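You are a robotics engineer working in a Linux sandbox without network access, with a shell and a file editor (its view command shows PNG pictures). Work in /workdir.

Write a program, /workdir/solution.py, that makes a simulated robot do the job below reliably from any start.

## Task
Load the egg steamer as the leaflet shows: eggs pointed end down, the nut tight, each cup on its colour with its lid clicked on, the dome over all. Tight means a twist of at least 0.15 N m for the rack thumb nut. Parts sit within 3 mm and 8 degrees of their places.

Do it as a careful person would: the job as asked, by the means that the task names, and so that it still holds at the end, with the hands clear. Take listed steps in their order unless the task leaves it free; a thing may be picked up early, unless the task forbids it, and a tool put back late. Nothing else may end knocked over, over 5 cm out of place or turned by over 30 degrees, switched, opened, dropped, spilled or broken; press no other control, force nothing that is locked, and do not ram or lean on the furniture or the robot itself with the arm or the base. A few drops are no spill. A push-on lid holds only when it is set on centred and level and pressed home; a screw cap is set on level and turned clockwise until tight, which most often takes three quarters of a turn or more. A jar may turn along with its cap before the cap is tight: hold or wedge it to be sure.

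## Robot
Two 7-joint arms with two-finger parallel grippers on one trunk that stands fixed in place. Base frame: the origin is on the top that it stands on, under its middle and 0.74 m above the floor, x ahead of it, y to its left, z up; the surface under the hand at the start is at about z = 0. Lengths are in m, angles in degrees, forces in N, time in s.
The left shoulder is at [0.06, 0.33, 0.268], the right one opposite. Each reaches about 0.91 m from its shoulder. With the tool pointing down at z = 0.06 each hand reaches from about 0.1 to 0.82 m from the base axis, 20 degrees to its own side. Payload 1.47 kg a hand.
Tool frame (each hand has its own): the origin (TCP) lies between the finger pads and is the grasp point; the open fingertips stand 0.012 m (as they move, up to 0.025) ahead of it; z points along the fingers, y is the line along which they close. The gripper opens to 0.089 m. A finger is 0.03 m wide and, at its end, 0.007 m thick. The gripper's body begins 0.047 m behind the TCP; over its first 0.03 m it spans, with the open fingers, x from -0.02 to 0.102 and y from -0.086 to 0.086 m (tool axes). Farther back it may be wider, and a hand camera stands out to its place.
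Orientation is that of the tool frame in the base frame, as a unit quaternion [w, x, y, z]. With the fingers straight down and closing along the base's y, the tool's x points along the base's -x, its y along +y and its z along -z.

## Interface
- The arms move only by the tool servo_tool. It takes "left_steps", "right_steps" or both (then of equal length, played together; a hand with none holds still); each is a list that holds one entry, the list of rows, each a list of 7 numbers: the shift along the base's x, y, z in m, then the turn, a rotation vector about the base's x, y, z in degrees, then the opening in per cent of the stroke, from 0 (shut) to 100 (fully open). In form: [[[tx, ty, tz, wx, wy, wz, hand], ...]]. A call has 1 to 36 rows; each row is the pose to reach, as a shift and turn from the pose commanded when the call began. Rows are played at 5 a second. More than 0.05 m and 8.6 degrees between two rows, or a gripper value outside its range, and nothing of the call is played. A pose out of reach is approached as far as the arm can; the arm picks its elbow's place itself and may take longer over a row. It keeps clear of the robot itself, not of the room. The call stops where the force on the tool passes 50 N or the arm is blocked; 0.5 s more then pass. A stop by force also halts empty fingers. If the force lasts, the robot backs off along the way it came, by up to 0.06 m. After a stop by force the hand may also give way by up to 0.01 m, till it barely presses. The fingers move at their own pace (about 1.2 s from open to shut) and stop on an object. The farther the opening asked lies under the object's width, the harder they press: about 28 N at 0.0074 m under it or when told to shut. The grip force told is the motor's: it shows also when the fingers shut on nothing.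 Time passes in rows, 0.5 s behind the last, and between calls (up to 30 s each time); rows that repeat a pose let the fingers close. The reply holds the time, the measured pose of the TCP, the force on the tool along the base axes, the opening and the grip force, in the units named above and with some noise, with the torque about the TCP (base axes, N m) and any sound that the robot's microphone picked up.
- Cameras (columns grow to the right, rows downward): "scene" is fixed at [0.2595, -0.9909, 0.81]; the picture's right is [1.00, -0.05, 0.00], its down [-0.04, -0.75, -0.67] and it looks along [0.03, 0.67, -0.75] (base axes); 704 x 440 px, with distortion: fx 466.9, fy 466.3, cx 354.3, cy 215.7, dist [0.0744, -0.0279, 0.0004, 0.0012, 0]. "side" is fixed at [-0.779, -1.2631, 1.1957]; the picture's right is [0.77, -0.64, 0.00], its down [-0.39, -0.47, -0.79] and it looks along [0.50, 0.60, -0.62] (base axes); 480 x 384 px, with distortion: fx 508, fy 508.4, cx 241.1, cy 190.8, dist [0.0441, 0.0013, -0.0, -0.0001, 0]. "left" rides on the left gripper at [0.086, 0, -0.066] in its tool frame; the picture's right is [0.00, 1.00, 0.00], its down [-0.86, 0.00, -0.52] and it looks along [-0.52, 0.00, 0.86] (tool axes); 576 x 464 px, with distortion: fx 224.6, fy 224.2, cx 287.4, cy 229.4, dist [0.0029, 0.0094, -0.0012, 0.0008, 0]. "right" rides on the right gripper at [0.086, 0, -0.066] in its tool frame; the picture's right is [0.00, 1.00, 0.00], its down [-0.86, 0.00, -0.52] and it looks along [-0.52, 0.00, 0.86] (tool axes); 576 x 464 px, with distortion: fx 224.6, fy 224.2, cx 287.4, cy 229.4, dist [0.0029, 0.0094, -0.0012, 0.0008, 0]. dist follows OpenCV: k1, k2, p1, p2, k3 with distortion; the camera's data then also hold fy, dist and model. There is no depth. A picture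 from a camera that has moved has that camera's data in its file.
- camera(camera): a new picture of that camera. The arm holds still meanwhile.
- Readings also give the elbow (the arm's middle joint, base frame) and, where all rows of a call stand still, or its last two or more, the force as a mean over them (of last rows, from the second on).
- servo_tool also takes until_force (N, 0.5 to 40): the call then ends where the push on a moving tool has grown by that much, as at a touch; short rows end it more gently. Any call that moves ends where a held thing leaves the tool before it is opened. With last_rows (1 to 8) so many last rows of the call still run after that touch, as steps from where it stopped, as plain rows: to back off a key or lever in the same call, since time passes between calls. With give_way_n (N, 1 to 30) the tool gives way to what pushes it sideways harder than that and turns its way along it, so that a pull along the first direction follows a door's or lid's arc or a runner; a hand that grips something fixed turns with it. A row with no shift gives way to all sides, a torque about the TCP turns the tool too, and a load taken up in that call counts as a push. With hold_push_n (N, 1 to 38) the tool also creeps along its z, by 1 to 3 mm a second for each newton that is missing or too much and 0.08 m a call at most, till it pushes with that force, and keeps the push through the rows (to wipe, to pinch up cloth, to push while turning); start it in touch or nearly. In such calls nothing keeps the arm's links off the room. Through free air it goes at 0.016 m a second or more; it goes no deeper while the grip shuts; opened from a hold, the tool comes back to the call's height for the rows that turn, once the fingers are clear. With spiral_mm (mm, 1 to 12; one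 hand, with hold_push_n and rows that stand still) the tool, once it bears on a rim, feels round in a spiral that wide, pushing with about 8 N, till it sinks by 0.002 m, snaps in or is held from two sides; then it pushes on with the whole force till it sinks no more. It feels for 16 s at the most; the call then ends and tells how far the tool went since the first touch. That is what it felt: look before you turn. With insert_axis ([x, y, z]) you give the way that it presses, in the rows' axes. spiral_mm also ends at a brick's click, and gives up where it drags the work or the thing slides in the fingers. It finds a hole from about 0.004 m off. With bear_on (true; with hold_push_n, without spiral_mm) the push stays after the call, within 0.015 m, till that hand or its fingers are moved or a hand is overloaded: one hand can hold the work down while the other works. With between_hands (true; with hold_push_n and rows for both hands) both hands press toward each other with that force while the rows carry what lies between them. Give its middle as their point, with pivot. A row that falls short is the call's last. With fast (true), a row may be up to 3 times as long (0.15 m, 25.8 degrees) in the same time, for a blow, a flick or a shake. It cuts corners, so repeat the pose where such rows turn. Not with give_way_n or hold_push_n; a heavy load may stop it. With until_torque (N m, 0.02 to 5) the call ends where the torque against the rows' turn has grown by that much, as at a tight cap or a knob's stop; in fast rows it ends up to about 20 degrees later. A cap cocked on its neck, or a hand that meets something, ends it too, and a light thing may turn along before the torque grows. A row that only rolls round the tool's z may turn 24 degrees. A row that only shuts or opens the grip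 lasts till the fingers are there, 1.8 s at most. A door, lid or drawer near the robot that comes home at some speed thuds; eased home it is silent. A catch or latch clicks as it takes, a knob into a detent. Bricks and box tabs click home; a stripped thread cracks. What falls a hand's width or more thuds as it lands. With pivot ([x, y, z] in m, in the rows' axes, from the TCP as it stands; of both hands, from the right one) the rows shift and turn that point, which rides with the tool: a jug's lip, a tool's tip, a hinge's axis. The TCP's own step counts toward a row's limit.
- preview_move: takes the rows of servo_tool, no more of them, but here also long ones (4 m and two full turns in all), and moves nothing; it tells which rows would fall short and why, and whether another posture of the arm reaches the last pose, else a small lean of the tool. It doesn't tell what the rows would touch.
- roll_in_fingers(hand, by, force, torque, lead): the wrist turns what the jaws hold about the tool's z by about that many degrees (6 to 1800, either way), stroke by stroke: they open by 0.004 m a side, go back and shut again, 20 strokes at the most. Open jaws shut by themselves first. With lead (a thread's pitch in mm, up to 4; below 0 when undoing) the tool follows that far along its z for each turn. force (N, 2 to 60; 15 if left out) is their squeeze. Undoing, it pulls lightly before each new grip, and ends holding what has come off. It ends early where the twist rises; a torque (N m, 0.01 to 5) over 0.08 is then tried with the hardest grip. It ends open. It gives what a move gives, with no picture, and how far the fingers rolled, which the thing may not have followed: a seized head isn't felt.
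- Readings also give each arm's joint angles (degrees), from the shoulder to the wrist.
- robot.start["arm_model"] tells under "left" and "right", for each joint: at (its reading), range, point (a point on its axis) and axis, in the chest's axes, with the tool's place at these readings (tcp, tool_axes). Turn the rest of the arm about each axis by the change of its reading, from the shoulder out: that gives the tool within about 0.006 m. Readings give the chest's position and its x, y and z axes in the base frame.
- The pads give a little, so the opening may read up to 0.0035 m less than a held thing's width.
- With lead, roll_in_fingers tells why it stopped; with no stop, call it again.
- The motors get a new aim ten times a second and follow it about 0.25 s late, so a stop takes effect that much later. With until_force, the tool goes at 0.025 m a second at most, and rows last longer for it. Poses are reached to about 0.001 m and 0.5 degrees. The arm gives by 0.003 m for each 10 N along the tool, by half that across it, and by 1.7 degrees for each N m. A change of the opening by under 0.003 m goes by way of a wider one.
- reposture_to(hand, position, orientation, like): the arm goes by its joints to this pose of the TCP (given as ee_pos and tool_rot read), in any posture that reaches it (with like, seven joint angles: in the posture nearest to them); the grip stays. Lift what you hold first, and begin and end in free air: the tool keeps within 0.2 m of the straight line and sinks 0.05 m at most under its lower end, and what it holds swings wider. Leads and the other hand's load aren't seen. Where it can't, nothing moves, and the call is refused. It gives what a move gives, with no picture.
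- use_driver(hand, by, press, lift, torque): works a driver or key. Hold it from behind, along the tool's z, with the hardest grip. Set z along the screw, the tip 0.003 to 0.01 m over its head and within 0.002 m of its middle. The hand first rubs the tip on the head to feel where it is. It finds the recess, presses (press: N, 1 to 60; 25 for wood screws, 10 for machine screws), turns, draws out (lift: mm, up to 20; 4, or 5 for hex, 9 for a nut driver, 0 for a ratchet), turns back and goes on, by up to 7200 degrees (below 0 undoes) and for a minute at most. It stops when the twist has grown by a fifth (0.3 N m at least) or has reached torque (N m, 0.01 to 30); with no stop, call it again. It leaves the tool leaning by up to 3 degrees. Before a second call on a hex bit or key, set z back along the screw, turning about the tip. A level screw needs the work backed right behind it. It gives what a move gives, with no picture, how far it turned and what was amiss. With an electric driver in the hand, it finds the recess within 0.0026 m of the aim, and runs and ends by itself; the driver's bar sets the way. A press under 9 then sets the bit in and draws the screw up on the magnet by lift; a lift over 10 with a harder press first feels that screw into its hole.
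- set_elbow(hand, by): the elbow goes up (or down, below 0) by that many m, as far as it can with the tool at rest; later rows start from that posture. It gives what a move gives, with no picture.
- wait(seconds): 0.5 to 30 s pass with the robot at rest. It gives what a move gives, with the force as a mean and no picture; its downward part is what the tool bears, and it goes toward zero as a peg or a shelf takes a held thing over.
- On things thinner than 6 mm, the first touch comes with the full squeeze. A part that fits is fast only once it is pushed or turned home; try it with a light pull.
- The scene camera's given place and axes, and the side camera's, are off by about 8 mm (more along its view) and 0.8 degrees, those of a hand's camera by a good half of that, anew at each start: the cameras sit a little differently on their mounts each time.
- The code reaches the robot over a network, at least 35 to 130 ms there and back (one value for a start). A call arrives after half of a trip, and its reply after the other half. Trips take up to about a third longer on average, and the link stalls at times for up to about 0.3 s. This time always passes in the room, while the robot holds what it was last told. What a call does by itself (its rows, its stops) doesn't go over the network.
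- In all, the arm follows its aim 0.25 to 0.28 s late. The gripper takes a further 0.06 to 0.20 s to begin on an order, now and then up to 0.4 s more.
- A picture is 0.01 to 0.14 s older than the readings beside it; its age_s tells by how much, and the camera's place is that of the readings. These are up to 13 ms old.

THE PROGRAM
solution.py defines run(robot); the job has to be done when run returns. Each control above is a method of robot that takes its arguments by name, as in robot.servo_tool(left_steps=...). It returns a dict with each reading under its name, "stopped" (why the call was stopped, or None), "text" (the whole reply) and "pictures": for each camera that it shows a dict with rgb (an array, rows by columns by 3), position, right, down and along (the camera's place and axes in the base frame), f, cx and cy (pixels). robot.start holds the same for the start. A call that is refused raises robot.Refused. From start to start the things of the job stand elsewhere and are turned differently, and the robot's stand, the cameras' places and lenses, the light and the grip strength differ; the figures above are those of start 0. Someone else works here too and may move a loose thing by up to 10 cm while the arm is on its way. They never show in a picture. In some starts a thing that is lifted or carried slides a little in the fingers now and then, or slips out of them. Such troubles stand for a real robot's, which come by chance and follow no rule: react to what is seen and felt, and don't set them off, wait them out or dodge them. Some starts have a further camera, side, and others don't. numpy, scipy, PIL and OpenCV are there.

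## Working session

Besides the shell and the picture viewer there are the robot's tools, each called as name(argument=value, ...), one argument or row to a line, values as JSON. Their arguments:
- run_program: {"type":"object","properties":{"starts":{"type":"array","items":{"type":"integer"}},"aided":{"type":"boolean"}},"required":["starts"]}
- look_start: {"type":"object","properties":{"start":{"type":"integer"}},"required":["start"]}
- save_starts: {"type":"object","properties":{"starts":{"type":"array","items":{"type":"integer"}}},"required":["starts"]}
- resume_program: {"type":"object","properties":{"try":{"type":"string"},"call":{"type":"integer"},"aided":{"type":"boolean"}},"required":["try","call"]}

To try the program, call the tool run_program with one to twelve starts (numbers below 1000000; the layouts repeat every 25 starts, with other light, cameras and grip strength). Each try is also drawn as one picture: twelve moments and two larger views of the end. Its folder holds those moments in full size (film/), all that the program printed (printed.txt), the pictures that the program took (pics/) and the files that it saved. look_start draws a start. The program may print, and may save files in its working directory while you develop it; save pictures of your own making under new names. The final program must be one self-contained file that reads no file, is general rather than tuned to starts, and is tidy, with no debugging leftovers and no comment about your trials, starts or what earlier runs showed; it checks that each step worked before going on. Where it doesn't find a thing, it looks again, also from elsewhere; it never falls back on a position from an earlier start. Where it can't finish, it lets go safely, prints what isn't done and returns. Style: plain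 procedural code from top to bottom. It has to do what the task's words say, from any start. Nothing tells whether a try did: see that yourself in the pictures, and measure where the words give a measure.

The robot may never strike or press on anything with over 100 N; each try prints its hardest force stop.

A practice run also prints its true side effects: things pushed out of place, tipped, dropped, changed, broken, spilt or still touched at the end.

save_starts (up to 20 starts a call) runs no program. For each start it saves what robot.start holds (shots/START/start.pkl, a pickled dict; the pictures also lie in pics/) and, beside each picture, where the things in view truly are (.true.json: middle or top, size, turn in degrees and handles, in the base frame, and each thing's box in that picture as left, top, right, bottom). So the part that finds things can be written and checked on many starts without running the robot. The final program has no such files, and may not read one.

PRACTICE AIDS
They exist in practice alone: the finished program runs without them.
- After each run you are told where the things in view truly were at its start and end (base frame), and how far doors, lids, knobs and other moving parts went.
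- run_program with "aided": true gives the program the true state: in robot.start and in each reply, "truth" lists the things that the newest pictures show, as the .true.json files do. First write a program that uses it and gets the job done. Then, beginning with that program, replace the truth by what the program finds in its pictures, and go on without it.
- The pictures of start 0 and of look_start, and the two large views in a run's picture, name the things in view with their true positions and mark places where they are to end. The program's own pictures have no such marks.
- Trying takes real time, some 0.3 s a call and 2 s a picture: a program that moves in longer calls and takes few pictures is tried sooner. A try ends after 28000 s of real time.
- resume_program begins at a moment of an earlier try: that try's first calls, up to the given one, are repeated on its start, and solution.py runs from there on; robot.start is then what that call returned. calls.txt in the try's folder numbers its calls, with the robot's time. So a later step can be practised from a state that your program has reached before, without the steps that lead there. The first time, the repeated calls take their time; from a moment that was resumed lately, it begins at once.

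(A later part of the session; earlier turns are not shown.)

View /workdir/runs/015_start3/film.png

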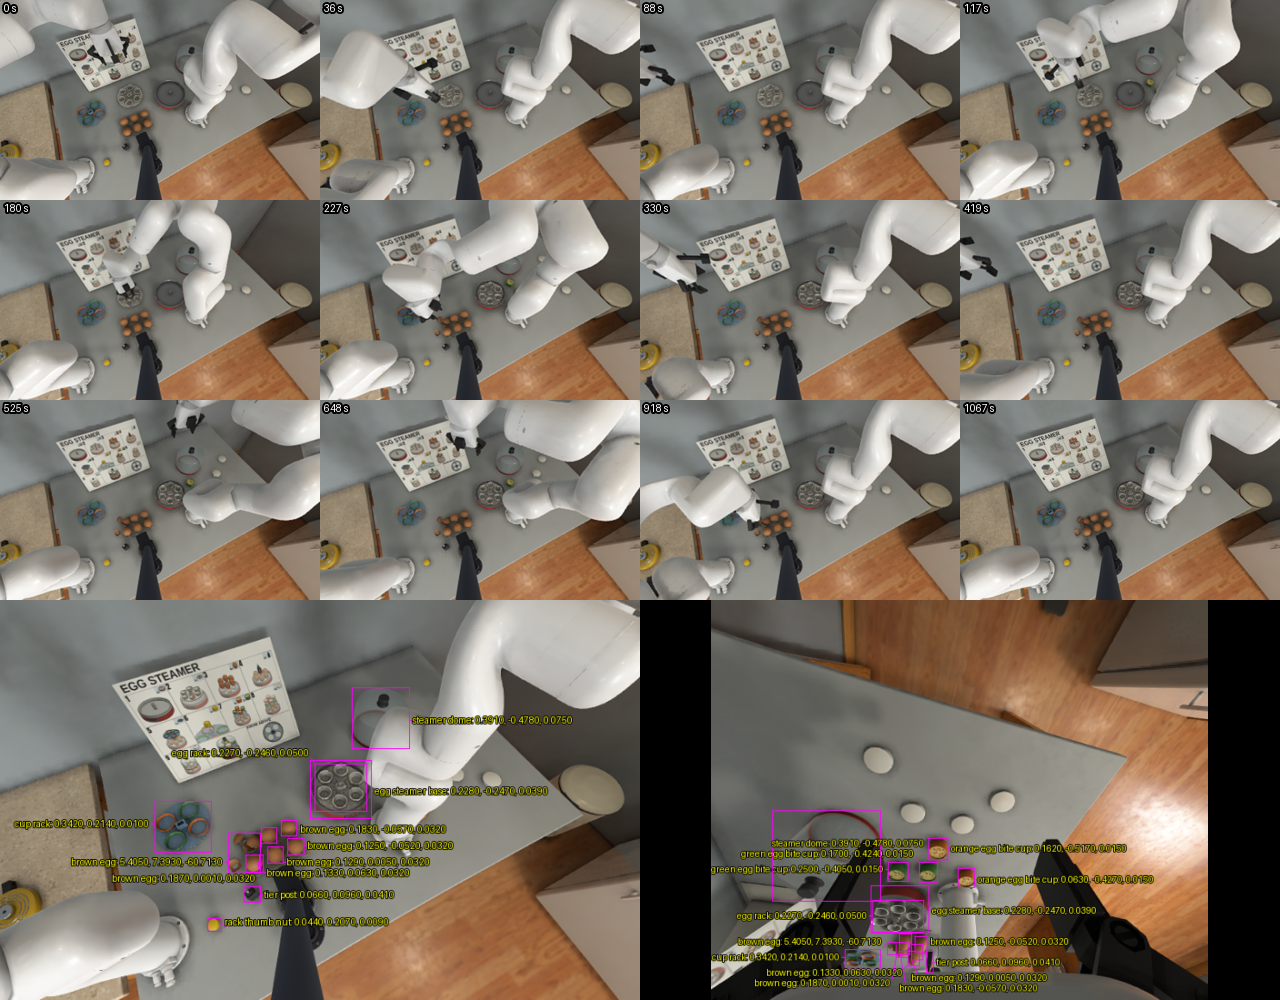

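```bash
cd /workdir && cat build.sh && wc -l src/* && cat src/a_head.py src/b_parts.py
```

```text
#!/bin/bash
cd /workdir/src; cat a_head.py b_parts.py c_vision.py d_find.py e_room.py f_move.py h_plan.py i_look.py j_work.py > ../solution.py
[ "$1" = dev ] && cat z_dev.py >> ../solution.py
cd ..; python3 -c "import ast;ast.parse(open('solution.py').read())"; wc -l solution.py
   94 src/a_head.py
  113 src/b_parts.py
  230 src/c_vision.py
   71 src/collect1.py
  118 src/d_find.py
   79 src/e_room.py
  149 src/f_move.py
  106 src/h_plan.py
  170 src/i_look.py
  238 src/j_work.py
   64 src/z_dev.py
 1432 total
"""Load the egg steamer as its leaflet shows.

Order of work: egg rack, six eggs, tier post, cup rack, thumb nut, four cups,
four lids, dome. Parts are found by fitting their outlines to the pictures of
the hand cameras. Every part is looked at again before it is gripped, while it
is held and after it is set down.

Lengths are in m and angles in degrees. A hand pose is [x, y, z, yaw, lean]:
yaw is the direction in which the hand's camera stands out, and lean tips the
hand about the line along which its fingers close, camera downward.
"""
import re
from types import SimpleNamespace

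import cv2
import numpy as np
from scipy.spatial.transform import Rotation

HANDS = ("left", "right")
OTHER = {"left": "right", "right": "left"}
SHOULDER = {"left": np.array([0.06, 0.33, 0.268]), "right": np.array([0.06, -0.33, 0.268])}
STROKE = 0.089
CAMERA_AT = np.array([0.0864, 0.0, -0.0661])
CAMERA_AXES = np.array([[0.0, -0.8559, -0.5171], [1.0, 0.0, 0.0], [0.0, -0.5171, 0.8559]])
AREA = np.array([[-0.02, -0.82], [0.68, 0.44]])
# The robot's own trunk and arm columns, as upright cylinders (x, y, radius, bottom, top).
STAND = np.array([[0.0, 0.0, 0.054, 0, 0.06], [0.022, 0.0, 0.04, 0.06, 0.112], [-0.02, 0.0, 0.04, 0.06, 0.112],
                  [-0.07, 0.0, 0.04, 0.06, 0.5]]
                 + [[0.06, y, *rest] for y in (0.33, -0.33)
                    for rest in ((0.063, 0, 0.014), (0.048, 0, 0.16), (0.06, 0.16, 0.33))])
UP = np.array([0.0, 0.0, 1.0, 0.0, 0.0])
BARRED = 100.0

job = SimpleNamespace()


class Trouble(Exception):
    """A step did not go as it should."""


# ---------------------------------------------------------------- geometry

def wrap(angle, period=360):
    return (angle + period / 2) % period - period / 2


def toward(angle):
    a = np.radians(angle)
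    return np.stack([np.cos(a), np.sin(a), np.zeros_like(a)], -1)


def bearing(vector):
    return np.degrees(np.arctan2(vector[..., 1], vector[..., 0]))


def flat_length(vector):
    return np.hypot(vector[..., 0], vector[..., 1])


def unit(vector):
    return vector / (np.linalg.norm(vector, axis=-1, keepdims=True) + 1e-12)


def turned(points, angle):
    c, s = np.cos(np.radians(angle)), np.sin(np.radians(angle))
    x, y = c * points[..., 0] - s * points[..., 1], s * points[..., 0] + c * points[..., 1]
    return np.stack([x, y, points[..., 2] + 0 * x], -1)


def tool_axes(poses):
    """Matrices whose columns are the tool's x, y and z."""
    lean = np.radians(poses[..., 4])
    c, s, zero = np.cos(lean), np.sin(lean), 0 * lean
    columns = [c, zero, -s], [zero, zero - 1, zero], [-s, zero, -c]
    return np.stack([turned(np.stack(column, -1), poses[..., 3]) for column in columns], -1)


def to_polar(hand, poses):
    """Poses as radius, heading, height, wrist twist and lean about the hand's shoulder."""
    out = poses[..., :3] - SHOULDER[hand]
    heading = bearing(out)
    twist = wrap(poses[..., 3] - heading)
    return np.stack([flat_length(out), heading, poses[..., 2], twist, poses[..., 4]], -1)


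def from_polar(hand, polar):
    radius, heading, z, twist, lean = np.moveaxis(np.asarray(polar, float), -1, 0)
    x, y, _ = np.moveaxis(SHOULDER[hand] + np.asarray(radius)[..., None] * toward(heading), -1, 0)
    return np.stack([x, y, z, heading + twist, lean], -1)


def grid(*axes):
    return np.stack(np.meshgrid(*axes, indexing="ij"), -1).reshape(-1, len(axes)).astype(float)


# ------------------------------------------------------------------- parts

def lathe(*profile, at=(0, 0, 0)):
    """Points on a round body, from (radius, height) pairs."""
    ring = toward(np.arange(0, 360, 6.0))
    return np.concatenate([ring * radius + at + z * UP[:3] for radius, z in profile])


def block(half_x, half_y, *heights):
    return grid([-half_x, half_x], [-half_y, half_y], heights)


def dots(radius, z, count=8):
    return toward(np.arange(count) * 360 / count) * radius + z * UP[:3]


def shape(edges, solids, marks, period=0, masks_itself=False, **hues):
    """What a part looks like and what room it takes.

    Edges are convex bodies, each with the colour step from outside its outline to inside. Solids
    are upright cylinders (x, y, radius, height) that hold the part. At its marks it shows hues
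    within the given ranges. Period is the turn after which it looks the same, 0 for a round part.
    """
    return SimpleNamespace(edges=edges, solids=np.array(solids, float), marks=marks, hues=hues,
                           period=period, masks_itself=masks_itself, radius=solids[0][2])


LIGHT, DARK, ANY = (1, 0, 0), (-1, 0, 0), (0, 0, 0)
RED, NOT_RED, YELLOW, BLUE = (0, 1, 0), (0, -1, 0), (0, 0, 1), (0, -0.4, -0.9)
TINT = {"orange": (0, 0.7, 0.7), "green": (0, -0.7, 0.7)}
GREY = {"red": (-0.09, 0.12), "yellow": (-0.18, 0.2)}
EGG_SEATS, CUP_SEATS = dots(0.0531, 0, 6), turned(dots(0.049, 0, 4), 45)
CUP_COLOURS = ("green", "orange", "green", "orange")
EGG_PROFILE = [(0.0212 * np.sin(a) * (1 + 0.15 * np.cos(a)), 0.0323 + 0.029 * np.cos(a))
               for a in np.linspace(0, np.pi, 25)]

COUNTS = {"egg rack": 1, "base": 1, "cup rack": 1, "dome": 1, "cup": 4, "egg": 6, "post": 1, "nut": 1, "lid": 4}
SHAPES = {
    "base": shape(
        [(lathe((0.0897, 0.011), (0.0897, 0.0387)), RED), (lathe((0.0903, 0.04), (0.0903, 0.0546)), ANY)],
        [(0, 0, 0.09, 0.054), (0, 0, 0.009, 0.078)],
        dots(0.09, 0.025, 24), masks_itself=True, red=(0.5, 2), yellow=(0.1, 0.65)),
    "egg rack": shape(
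        [(lathe((radius, 0.0194), at=seat), step)
         for seat in EGG_SEATS for radius, step in ((0.0217, LIGHT), (0.0185, DARK))],
        [(0, 0, 0.078, 0.0042), (0, 0, 0.016, 0.02)] + [(x, y, 0.0217, 0.0194) for x, y, _ in EGG_SEATS],
        np.r_[dots(0.035, 0.015), dots(0.065, 0.015, 12)], period=60, grain=(0.03, 0.2), **GREY),
    "hub": shape([(block(0.013, 0.0095, 0.02), LIGHT), (block(0.0085, 0.005, 0.016), DARK)], [(0, 0, 0.016, 0.02)], None),
    "egg": shape(
        [(lathe(*EGG_PROFILE), TINT["orange"])],
        [(0, 0, 0.0215, 0.046), (0, 0, 0.02, 0.052), (0, 0, 0.017, 0.057), (0, 0, 0.012, 0.0613)],
        dots(0.015, 0.037), red=(0.3, 0.58), yellow=(0.3, 0.68)),
    "post": shape(
        [(block(0.0128, 0.0091, 0, 0.0475), DARK)],
        [(0, 0, 0.016, 0.048), (0, 0, 0.009, 0.068), (0, 0, 0.005, 0.082)],
        np.r_[dots(0.007, 0.005, 4), dots(0.007, 0.045, 4)], period=180, light=(0, 0.6), **GREY),
    "cup rack": shape(
        [(lathe((0.0276, 0.0043), (0.0276, 0.011), at=seat), TINT[colour])
         for seat, colour in zip(CUP_SEATS, CUP_COLOURS)] + [(lathe((0.077, 0), (0.077, 0.0043)), BLUE)],
        [(0, 0, 0.077, 0.0043), (0, 0, 0.016, 0.02)] + [(x, y, 0.0276, 0.011) for x, y, _ in CUP_SEATS],
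        np.r_[dots(0.035, 0.004), dots(0.065, 0.004, 12)], period=180, masks_itself=True,
        red=(-0.35, -0.06), yellow=(-0.6, -0.12)),
    "nut": shape(
        [(lathe((0.0124, 0), (0.0124, 0.0172)), YELLOW), (lathe((0.0124, 0.0172)), (0.5, 0, 0.85))], [(0, 0, 0.0128, 0.018)],
        dots(0.008, 0.014), red=(0.05, 0.38), yellow=(0.5, 1.5)),
    "cup": shape(
        [(lathe((0.021, 0), (0.023, 0.0297)), YELLOW)], [(0, 0, 0.023, 0.03)],
        dots(0.014, 0.027), red=(-0.03, 0.34), yellow=(0.2, 0.65)),
    "lid": shape(
        [(lathe((0.0265, 0.0103)), LIGHT)], [(0, 0, 0.0265, 0.0103)],
        dots(0.02, 0.0103), light=(1.08, 9), **GREY),
    "dome": shape(
        [(lathe((0.085, 0), (0.085, 0.0082)), (-0.4, 0.9, 0)), (lathe((0.0178, 0.1238), (0.0153, 0.148)), DARK)],
        [(0, 0, 0.085, 0.112), (0, 0, 0.065, 0.124), (0, 0, 0.018, 0.149)],
        dots(0.011, 0.142), light=(0, 0.65), **GREY),
}


def new_thing(kind, at, yaw=0.0):
    return SimpleNamespace(kind=kind, at=np.array(at, float), axes=turned(np.eye(3), yaw).T,
                           colour=None, seat=None, lost=False)


def known(without=None):
    return [thing for thing in job.things if not thing.lost and thing is not without]


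def yaw_of(thing):
    return float(bearing(thing.axes[:, 0]))


def solids_of(things):
    """Upright cylinders (x, y, radius, bottom, top) that hold these things."""
    rows = [np.empty((0, 5))]
    for thing in things:
        solids = SHAPES[thing.kind].solids
        centres = thing.at + (solids[:, :3] * [1, 1, 0]) @ thing.axes.T
        rows.append(np.column_stack([centres[:, :2], solids[:, 2], centres[:, 2], centres[:, 2] + solids[:, 3]]))
    return np.concatenate(rows)


def fingertip(opening):
    """How far the fingertips stand ahead of the TCP."""
    return np.sqrt(0.055**2 - (opening / 2 - 0.009)**2) - 0.030


def finger_sections(opening):
    """Cross-sections (z, half width, inner y, outer y) of one finger, from its tip back."""
    sections = np.array([(0, 13, 0, 7), (-16, 15, 0, 7), (-18, 15, 0, 12), (-40, 15, 0, 13),
                         (-48, 17, 0, 22), (-62, 19, 0, 44), (-85, 19, 0, 44)]) / 1000
    return sections + [fingertip(opening), 0, opening / 2, opening / 2]
```

```bash
cd /workdir && cat src/c_vision.py src/d_find.py
```

```text
# ------------------------------------------------------------------ vision

def make_view(hand, picture, opening):
    """A picture as brightness, redness and yellowness, with the pose it was taken from."""
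    u, _, vt = np.linalg.svd(np.array([picture["right"], picture["down"], picture["along"]]).T)
    view = SimpleNamespace(hand=hand, lens=picture, frame=u @ vt, position=np.array(picture["position"]))
    view.tool = view.frame @ CAMERA_AXES.T
    view.tcp = view.position - view.tool @ CAMERA_AT
    mix = np.array([[1 / 3, 1, 0.5], [1 / 3, -1, 0.5], [1 / 3, 0, -1]])
    colour = (picture["rgb"] * job.balance[hand]) @ mix
    view.colour = cv2.GaussianBlur(colour.astype(np.float32), (0, 0), 0.6)
    view.hues = hues_of(view.colour)
    aim_view(view)
    view.free = np.zeros(colour.shape[:2], np.uint8)
    view.free[4:385, 4:-4] = 1
    sections = finger_sections(opening)
    for side in (-1, 1):
        corners = np.stack([grid([-x, x], [side * inner, side * outer], [z]) for z, x, inner, outer in sections])
        spots = pixels(view, view.tcp + corners @ view.tool.T).astype(np.int32)
        for k in range(len(sections) - 1):
            cv2.fillConvexPoly(view.free, cv2.convexHull(spots[k:k + 2].reshape(-1, 2)), 0)
    view.free = cv2.erode(view.free, np.ones((7, 7), np.uint8))
    return view


def hues_of(colour):
    """Measures of each pixel that do not hang on the strength of the light."""
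    bright = colour[..., 0] + 10
    small = cv2.resize(np.clip(bright * 0.7, 1, 255).astype(np.uint8), None, fx=0.25, fy=0.25)
    around = cv2.resize(cv2.medianBlur(small, 41), bright.shape[::-1]) / np.float32(0.7)
    grain = cv2.blur(np.abs(bright / cv2.blur(bright, (9, 9)) - 1), (9, 9))
    return {"light": bright / around, "red": colour[..., 1] / bright, "yellow": colour[..., 2] / bright, "grain": grain}


def aim_view(view):
    """Place the camera as its measured mount says."""
    mount = job.mount[view.hand]
    view.eye = view.position + view.frame @ mount[:3]
    view.axes = view.frame @ Rotation.from_rotvec(mount[3:]).as_matrix()


def pixels(view, points):
    local = (points - view.eye) @ view.axes
    x, y = np.moveaxis(np.clip(local[..., :2] / np.maximum(local[..., 2:], 1e-3), -3, 3), -1, 0)
    k1, k2, p1, p2, k3 = view.lens["dist"]
    r2 = x * x + y * y
    swell = 1 + r2 * (k1 + r2 * (k2 + r2 * k3))
    u = x * swell + 2 * p1 * x * y + p2 * (r2 + 2 * x * x)
    v = y * swell + 2 * p2 * x * y + p1 * (r2 + 2 * y * y)
    return np.stack([view.lens["cx"] + view.lens["f"] * u, view.lens["cy"] + view.lens["fy"] * v], -1)


def sample(image, spots, method=cv2.INTER_LINEAR):
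    flat = spots.reshape(-1, 2).astype(np.float32)
    padded = np.resize(flat, (len(flat) // 512 + 1, 512, 2)) if len(flat) else np.zeros((1, 1, 2), np.float32)
    values = cv2.remap(image, padded, None, method).reshape(-1, *image.shape[2:])
    return values[:len(flat)].reshape(spots.shape[:-1] + image.shape[2:])


def hidden(points, eye, solids):
    """Which points lie behind or in one of these cylinders, as seen from the eye."""
    ray = (eye - points)[:, None]
    to_axis = solids[:, :2] - points[:, None, :2]
    rise = np.where(np.abs(ray[..., 2]) < 1e-6, 1e-6, ray[..., 2])
    ends = np.sort([(solids[:, k] - points[:, 2:]) / rise for k in (3, 4)], axis=0)
    first, last = np.maximum(ends[0], 0), np.minimum(ends[1], 1)
    nearest = (to_axis * ray[..., :2]).sum(-1) / ((ray[..., :2]**2).sum(-1) + 1e-12)
    miss = to_axis - ray[..., :2] * np.clip(nearest, first, last)[..., None]
    return ((first < last) & (flat_length(miss) < solids[:, 2])).any(1)


def outline(view, thing, others=(), spacing=2.5):
    """The thing's outline as the camera should see it: points, inward normals and colour steps.

    The normals are one pixel long, and longer where a pixel covers less than 0.8 mm.
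    """
    form, rows = SHAPES[thing.kind], []
    for body, step in form.edges:
        points = thing.at + body @ thing.axes.T
        spots = pixels(view, points)
        order = cv2.convexHull(spots.astype(np.float32), returnPoints=False)[:, 0]
        order = np.r_[order, order[0]]
        sides = np.diff(spots[order], axis=0)
        along = np.r_[0, np.cumsum(flat_length(sides) + 1e-9)]
        count = int(np.clip(along[-1] / spacing, 12, 120))
        marks = (np.arange(count) + 0.5) * along[-1] / count
        side = np.searchsorted(along, marks) - 1
        share = ((marks - along[side]) / np.diff(along)[side])[:, None]
        rows.append(np.column_stack([points[order[side]] * (1 - share) + points[order[side + 1]] * share,
                                     unit(sides[side, ::-1] * [-1, 1]), np.tile(step, (count, 1))]))
    rows = np.concatenate(rows)
    screens = np.concatenate([STAND, solids_of(others) + [0, 0, 0.001, 0, -0.001]])
    if form.masks_itself:
        screens = np.concatenate([screens, solids_of([thing]) - [0, 0, 0.002, 0, 0.001]])
    seen = sample(view.free, pixels(view, rows[:, :3]), cv2.INTER_NEAREST) > 0
    seen &= ~hidden(rows[:, :3], view.eye, screens)
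    stretch = np.clip(0.0008 * view.lens["f"] / np.linalg.norm(rows[seen, :3] - view.eye, axis=1), 1, 2.5)
    return SimpleNamespace(points=rows[seen, :3], normals=rows[seen, 3:5] * stretch[:, None], steps=rows[seen, 5:],
                           count=int(seen.sum()), share=seen.mean())


def step_size(change, steps):
    """How much of a colour change runs the expected way."""
    return np.where(steps.any(-1), (change * steps).sum(-1), np.abs(change[..., 0]))


def edge_gaps(view, line, reach):
    """For each outline point: how many pixels inward the picture's edge lies, and if there is one."""
    offsets = np.arange(-reach - 1.5, reach + 1.51, 0.5)
    tangents = line.normals[:, ::-1] * [1, -1]
    spots = pixels(view, line.points)[:, None] + line.normals[:, None] * offsets[:, None]
    strips = [sample(view.colour, spots + k * tangents[:, None], cv2.INTER_CUBIC) for k in (-1, 0, 1)]
    profile = sum(strips) / 3
    change = profile[:, 2:] - profile[:, :-2]
    rise = step_size(change, line.steps[:, None])
    across = np.abs(step_size(strips[2] - strips[0], line.steps[:, None]))[:, 2:-2] / 2
    straight = across < 0.6 * rise[:, 1:-1]
    rise = np.hypot(rise, 0.5 * change[..., 0]) * np.clip(rise / 2, 0, 1)
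    before, peak, after = rise[:, :-2], rise[:, 1:-1], rise[:, 2:]
    offsets = offsets[2:-2]
    merit = np.where((peak >= before) & (peak > after) & (peak > 2) & straight,
                     peak * np.exp(-0.5 * (offsets / reach)**2), 0)
    best = np.arange(len(merit)), merit.argmax(1)
    shift = 0.25 * (before[best] - after[best]) / np.minimum(before[best] - 2 * peak[best] + after[best], -1e-6)
    return offsets[best[1]] + np.clip(shift, -0.25, 0.25), merit[best] > 0


def edge_rates(view, line, centre):
    """Pixels that each outline point moves inward for a shift and a turn about the centre."""
    moved = pixels(view, line.points[:, None] + 1e-5 * np.eye(3)) - pixels(view, line.points)[:, None]
    rates = (moved * line.normals[:, None]).sum(-1) / (line.normals**2).sum(1, keepdims=True) / 1e-5
    return np.column_stack([rates, np.cross(line.points - centre, rates)])


def solve(rates, gaps, drift, reach, trust=1.0):
    """Robust least squares for a step of unknowns that have a spread of 1 and have drifted so far."""
    step = np.zeros(len(drift))
    for scale in np.geomspace(reach, max(0.4, reach / 5), 5):
        weights = trust / (1 + ((gaps - rates @ step) / scale)**2)**2 / (4 * scale**2)
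        normal = rates.T @ (rates * weights[:, None]) + np.eye(len(drift))
        step = np.linalg.solve(normal, rates.T @ (gaps * weights) - drift)
    return step


def displace(thing, twist, centre):
    turn = Rotation.from_rotvec(twist[3:]).as_matrix()
    thing.at = centre + turn @ (thing.at - centre) + twist[:3]
    thing.axes = turn @ thing.axes


def slack(x=0.0, y=0.0, z=0.0, roll=0.0, pitch=0.0, yaw=0.0, heading=0.0):
    """How far a fit may move a thing, along and about axes turned to this heading."""
    return np.kron(np.eye(2), turned(np.eye(3), heading).T) * [x, y, z, *np.radians([roll, pitch, yaw])]


def fit(things, views, freedom, others=(), centre=None, reaches=(4, 2.5, 1.5, 1.5)):
    """Move the things as one body until their outlines lie on the pictures' edges.

    Returns moved copies, the share of the visible outline that matches and the share that is visible.
    """
    things = [SimpleNamespace(**vars(thing)) for thing in things]
    centre = things[0].at if centre is None else centre
    drift = np.zeros(6)
    for reach in reaches:
        rates, gaps, count, share = [np.empty((0, 6))], [np.empty(0)], 0, 0.0
        for view in views:
            for thing in things:
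                line = outline(view, thing, [t for t in things if t is not thing] + list(others))
                gap, found = edge_gaps(view, line, reach)
                rates.append(edge_rates(view, line, centre)[found] @ freedom)
                gaps.append(gap[found])
                count, share = count + line.count, max(share, line.share)
        rates, gaps = np.concatenate(rates), np.concatenate(gaps)
        step = solve(rates, gaps, drift, reach, trust=min(1, 40 / (len(gaps) + 1)))
        drift += step
        for thing in things:
            displace(thing, freedom @ step, centre)
    return things, (np.abs(gaps - rates @ step) < 0.8).sum() / (count + 6), share


def match_score(view, thing, shifts, others=()):
    """How well the outline, moved by each of these shifts, runs along the right colour steps."""
    line = outline(view, thing, others, spacing=5)
    spots = pixels(view, line.points + shifts[:, None])
    change = sample(view.colour, spots + 1.3 * line.normals) - sample(view.colour, spots - 1.3 * line.normals)
    return np.tanh(step_size(change, line.steps) / 10).sum(1) / (line.count + 4)


def search(thing, view, radius, yaws=(0,), others=(), plane=np.eye(3)[:2]):
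    """A copy of the thing, moved over a grid in a plane and turned to where it best matches the picture."""
    pitch = max(0.001, 1.3 * np.linalg.norm(thing.at - view.eye) / view.lens["f"])
    line = np.arange(-(radius // pitch), radius // pitch + 1) * pitch
    shifts, best = grid(line, line) @ plane, (-np.inf, None)
    for yaw in yaws:
        guess = SimpleNamespace(**vars(thing))
        displace(guess, np.r_[np.zeros(5), np.radians(yaw)], thing.at)
        scores = match_score(view, guess, shifts, others)
        guess.at = guess.at + shifts[scores.argmax()]
        if scores.max() > best[0]:
            best = scores.max(), guess
    return best[1]


def calibrate(hand, landmark, views):
    """Measure how the hand's camera sits on its mount from several pictures of one thing."""
    others, sightings = known(landmark), []
    for view in views:
        guess = search(landmark, view, 0.02, (-4, 0, 4), others)
        (guess,), match, share = fit([guess], [view], slack(0.01, 0.01, 0.01, 1, 1, 3), others)
        if match > 0.6 and share > 0.5:
            line = outline(view, guess, others)
            gap, found = edge_gaps(view, line, 1.5)
            spots = pixels(view, line.points) + line.normals * gap[:, None]
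            sightings.append((view, (line.points[found] - guess.at) @ guess.axes, line.normals[found], spots[found]))
    spread, freedom = np.r_[0.004, 0.004, 0.008, np.radians([0.5, 0.5, 0.5])], slack(0.02, 0.02, yaw=10)
    for reach in (20, 5, 1.5) if sightings else ():
        rates, gaps = [], []
        for view, body, normals, spots in sightings:
            line = SimpleNamespace(points=landmark.at + body @ landmark.axes.T, normals=normals)
            by_camera = -edge_rates(view, line, view.eye) @ np.kron(np.eye(2), view.frame) * spread
            rates.append(np.column_stack([by_camera, edge_rates(view, line, landmark.at) @ freedom]))
            gaps.append(((spots - pixels(view, line.points)) * normals).sum(1) / (normals**2).sum(1))
        step = solve(np.concatenate(rates), np.concatenate(gaps), np.r_[job.mount[hand] / spread, np.zeros(6)], reach)
        job.mount[hand] = job.mount[hand] + step[:6] * spread
        displace(landmark, freedom @ step[6:], landmark.at)
        for view in views:
            aim_view(view)
    return len(sightings) >= 3 and np.mean(np.abs(np.concatenate(gaps) - np.concatenate(rates) @ step) < 0.8) > 0.8


def hue_score(view, kind, spots):
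    """For a thing of this kind at each spot: the share of its marks that show its hues."""
    form, cue = SHAPES[kind], view.free.astype(np.float32)
    for name, (low, high) in form.hues.items():
        cue *= (view.hues[name] > low) & (view.hues[name] < high)
    return sample(cue, pixels(view, spots[..., None, :] + form.marks)).mean(-1)


def overlaps(thing, others):
    return any(flat_length(thing.at - other.at) < SHAPES[thing.kind].radius + SHAPES[other.kind].radius - 0.006
               for other in others)


def on_table(spots):
    """Which spots lie in the working area and off the robot's own feet."""
    feet = STAND[STAND[:, 3] == 0]
    clear = (flat_length(spots[..., None, :2] - feet[:, :2]) > feet[:, 2]).all(-1)
    return clear & ((spots[..., :2] > AREA[0]) & (spots[..., :2] < AREA[1])).all(-1)


def level_slack(kind, spread=0.01):
    return slack(spread, spread, yaw=8 if SHAPES[kind].period else 0)


def likely_spots(kind, views, others, around):
    """Vacant spots on the table where the pictures show the hues of this kind of thing."""
    low, high = AREA if around is None else (around[:2] - 0.15, around[:2] + 0.15)
    radius, xs, ys = SHAPES[kind].radius, np.arange(low[0], high[0], 0.005), np.arange(low[1], high[1], 0.005)
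    spots = grid(xs, ys, [0]).reshape(len(xs), len(ys), 3)
    votes = 0
    for view in views:
        score = hue_score(view, kind, spots)
        votes += np.maximum(cv2.GaussianBlur(score, (0, 0), 0.5 + radius * 15)
                            - 0.8 * cv2.GaussianBlur(score, (0, 0), 2 + radius * 200), 0)
    votes *= on_table(spots)
    for other in others:
        votes *= flat_length(spots - other.at) > radius + SHAPES[other.kind].radius - 0.012
    peaks = votes == cv2.dilate(votes, np.ones([2 * int(radius / 0.005) + 1] * 2, np.uint8))
    peaks &= votes > (0.03 if kind == "base" else 0.25)
    return spots[peaks][np.argsort(-votes[peaks])][:4 if radius > 0.05 else 60]


def find(kind, views, others, around=None):
    """Things of this kind that stand on the table beside the others, the surest first."""
    form, found = SHAPES[kind], []
    yaws = np.arange(0, form.period or 1, 5 if form.period == 60 else 12)
    for spot in likely_spots(kind, views, others, around):
        shares = np.array([outline(view, new_thing(kind, spot), others, spacing=8).share for view in views])
        merits = shares * [hue_score(view, kind, spot) / np.linalg.norm(spot - view.eye) for view in views]
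        seeing = [view for view, share in zip(views, shares) if share > 0.2]
        for view in [views[k] for k in np.argsort(-merits)[:2] if merits[k] > 0]:
            guess = search(new_thing(kind, spot), view, 0.007 + 0.2 * form.radius, yaws, others)
            (guess,), match, share = fit([guess], [view], level_slack(kind), others)
            if match > 0.45 and share > 0.2:
                (guess,), match, _ = fit([guess], seeing if job.calibrated else [view], level_slack(kind), others)
                hue = max(hue_score(view, kind, guess.at) for view in seeing + [view])
                if match > 0.4 and on_table(guess.at) and hue > (0.08 if kind == "base" else 0.5):
                    found.append((match * shares.sum() / (shares.sum() + 0.5), guess))
                    break
    kept = []
    for _, guess in sorted(found, key=lambda pair: -pair[0]):
        if not overlaps(guess, kept + list(others)):
            kept.append(guess)
    return kept


def settle_hub(rack, views):
    """Turn the egg rack by sixths until its oblong hub lies as the pictures show it."""
    options = [new_thing("hub", rack.at, yaw_of(rack) + turn) for turn in (0, 60, 120)]
    scores = [sum(match_score(view, hub, np.zeros((1, 3)))[0] / np.linalg.norm(view.eye - hub.at)**2 for view in views)
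              for hub in options]
    rack.axes = options[int(np.argmax(scores))].axes


def wall_redness(thing, view, radius, heights, count):
    """Redness at each bearing round an upright wall, and whether the camera sees the wall there."""
    points = thing.at + np.stack([dots(radius, z, count) for z in heights])
    screens = np.concatenate([STAND, solids_of(known(thing))])
    spots = pixels(view, points)
    seen = sample(view.free, spots, cv2.INTER_NEAREST).all(0) & ~hidden(points[0], view.eye, screens)
    seen &= (unit(view.eye - points[0]) * dots(1, 0, count)).sum(1) > 0.15
    return sample(view.hues["red"], spots).mean(0), seen


def cup_colour(cup, views):
    walls = [wall_redness(cup, view, 0.022, (0.012, 0.02), 24) for view in views]
    redness = np.concatenate([red[seen] for red, seen in walls])
    if len(redness) >= 3:
        return "orange" if np.median(redness) > 0.08 else "green"
    return None


def panel_bearing(base, view):
    """Which way the black panel in the base's red band faces, if this picture shows one or both of its ends."""
    red, seen = wall_redness(base, view, 0.0902, (0.027, 0.03), 720)
    merit, ends = 0, 0
    for side in (-1, 1):
        inward = (np.arange(720)[:, None] + side * np.arange(46, 14, -1)) % 720
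        outside, inside = red[inward[:, :7]].mean(1), red[inward[:, 7:14]].mean(1)
        shown = seen[inward].all(1)
        merit += np.where(shown, outside - inside - 0.17, 0)
        ends += shown & (outside - inside > 0.25) & (red[inward[:, 7:]].mean(1) < 0.33)
    merit = merit * (ends > 0)
    return merit.argmax() / 2 if merit.max() > 0.08 else None


def fit_held(thing, view, others):
    """Where the picture shows a thing in the fingers, which let it slide and swing only in their own plane."""
    heading, fits = bearing(view.tool[:, 1]) + 90, []
    for across in (0.0005, 0.004):
        guess = search(thing, view, 0.009, plane=np.array([toward(heading) * across / 0.004, UP[:3]]))
        freedom = slack(across, 0.0005, 0.003, 0.5, 1.5, 1 if SHAPES[thing.kind].period else 0, heading)
        fits.append(fit([guess], [view], freedom, others, centre=view.tcp + 0.015 * view.tool[:, 2]))
    (guess,), match, _ = fits[1] if fits[1][1] > fits[0][1] + 0.12 else fits[0]
    return guess, match
```

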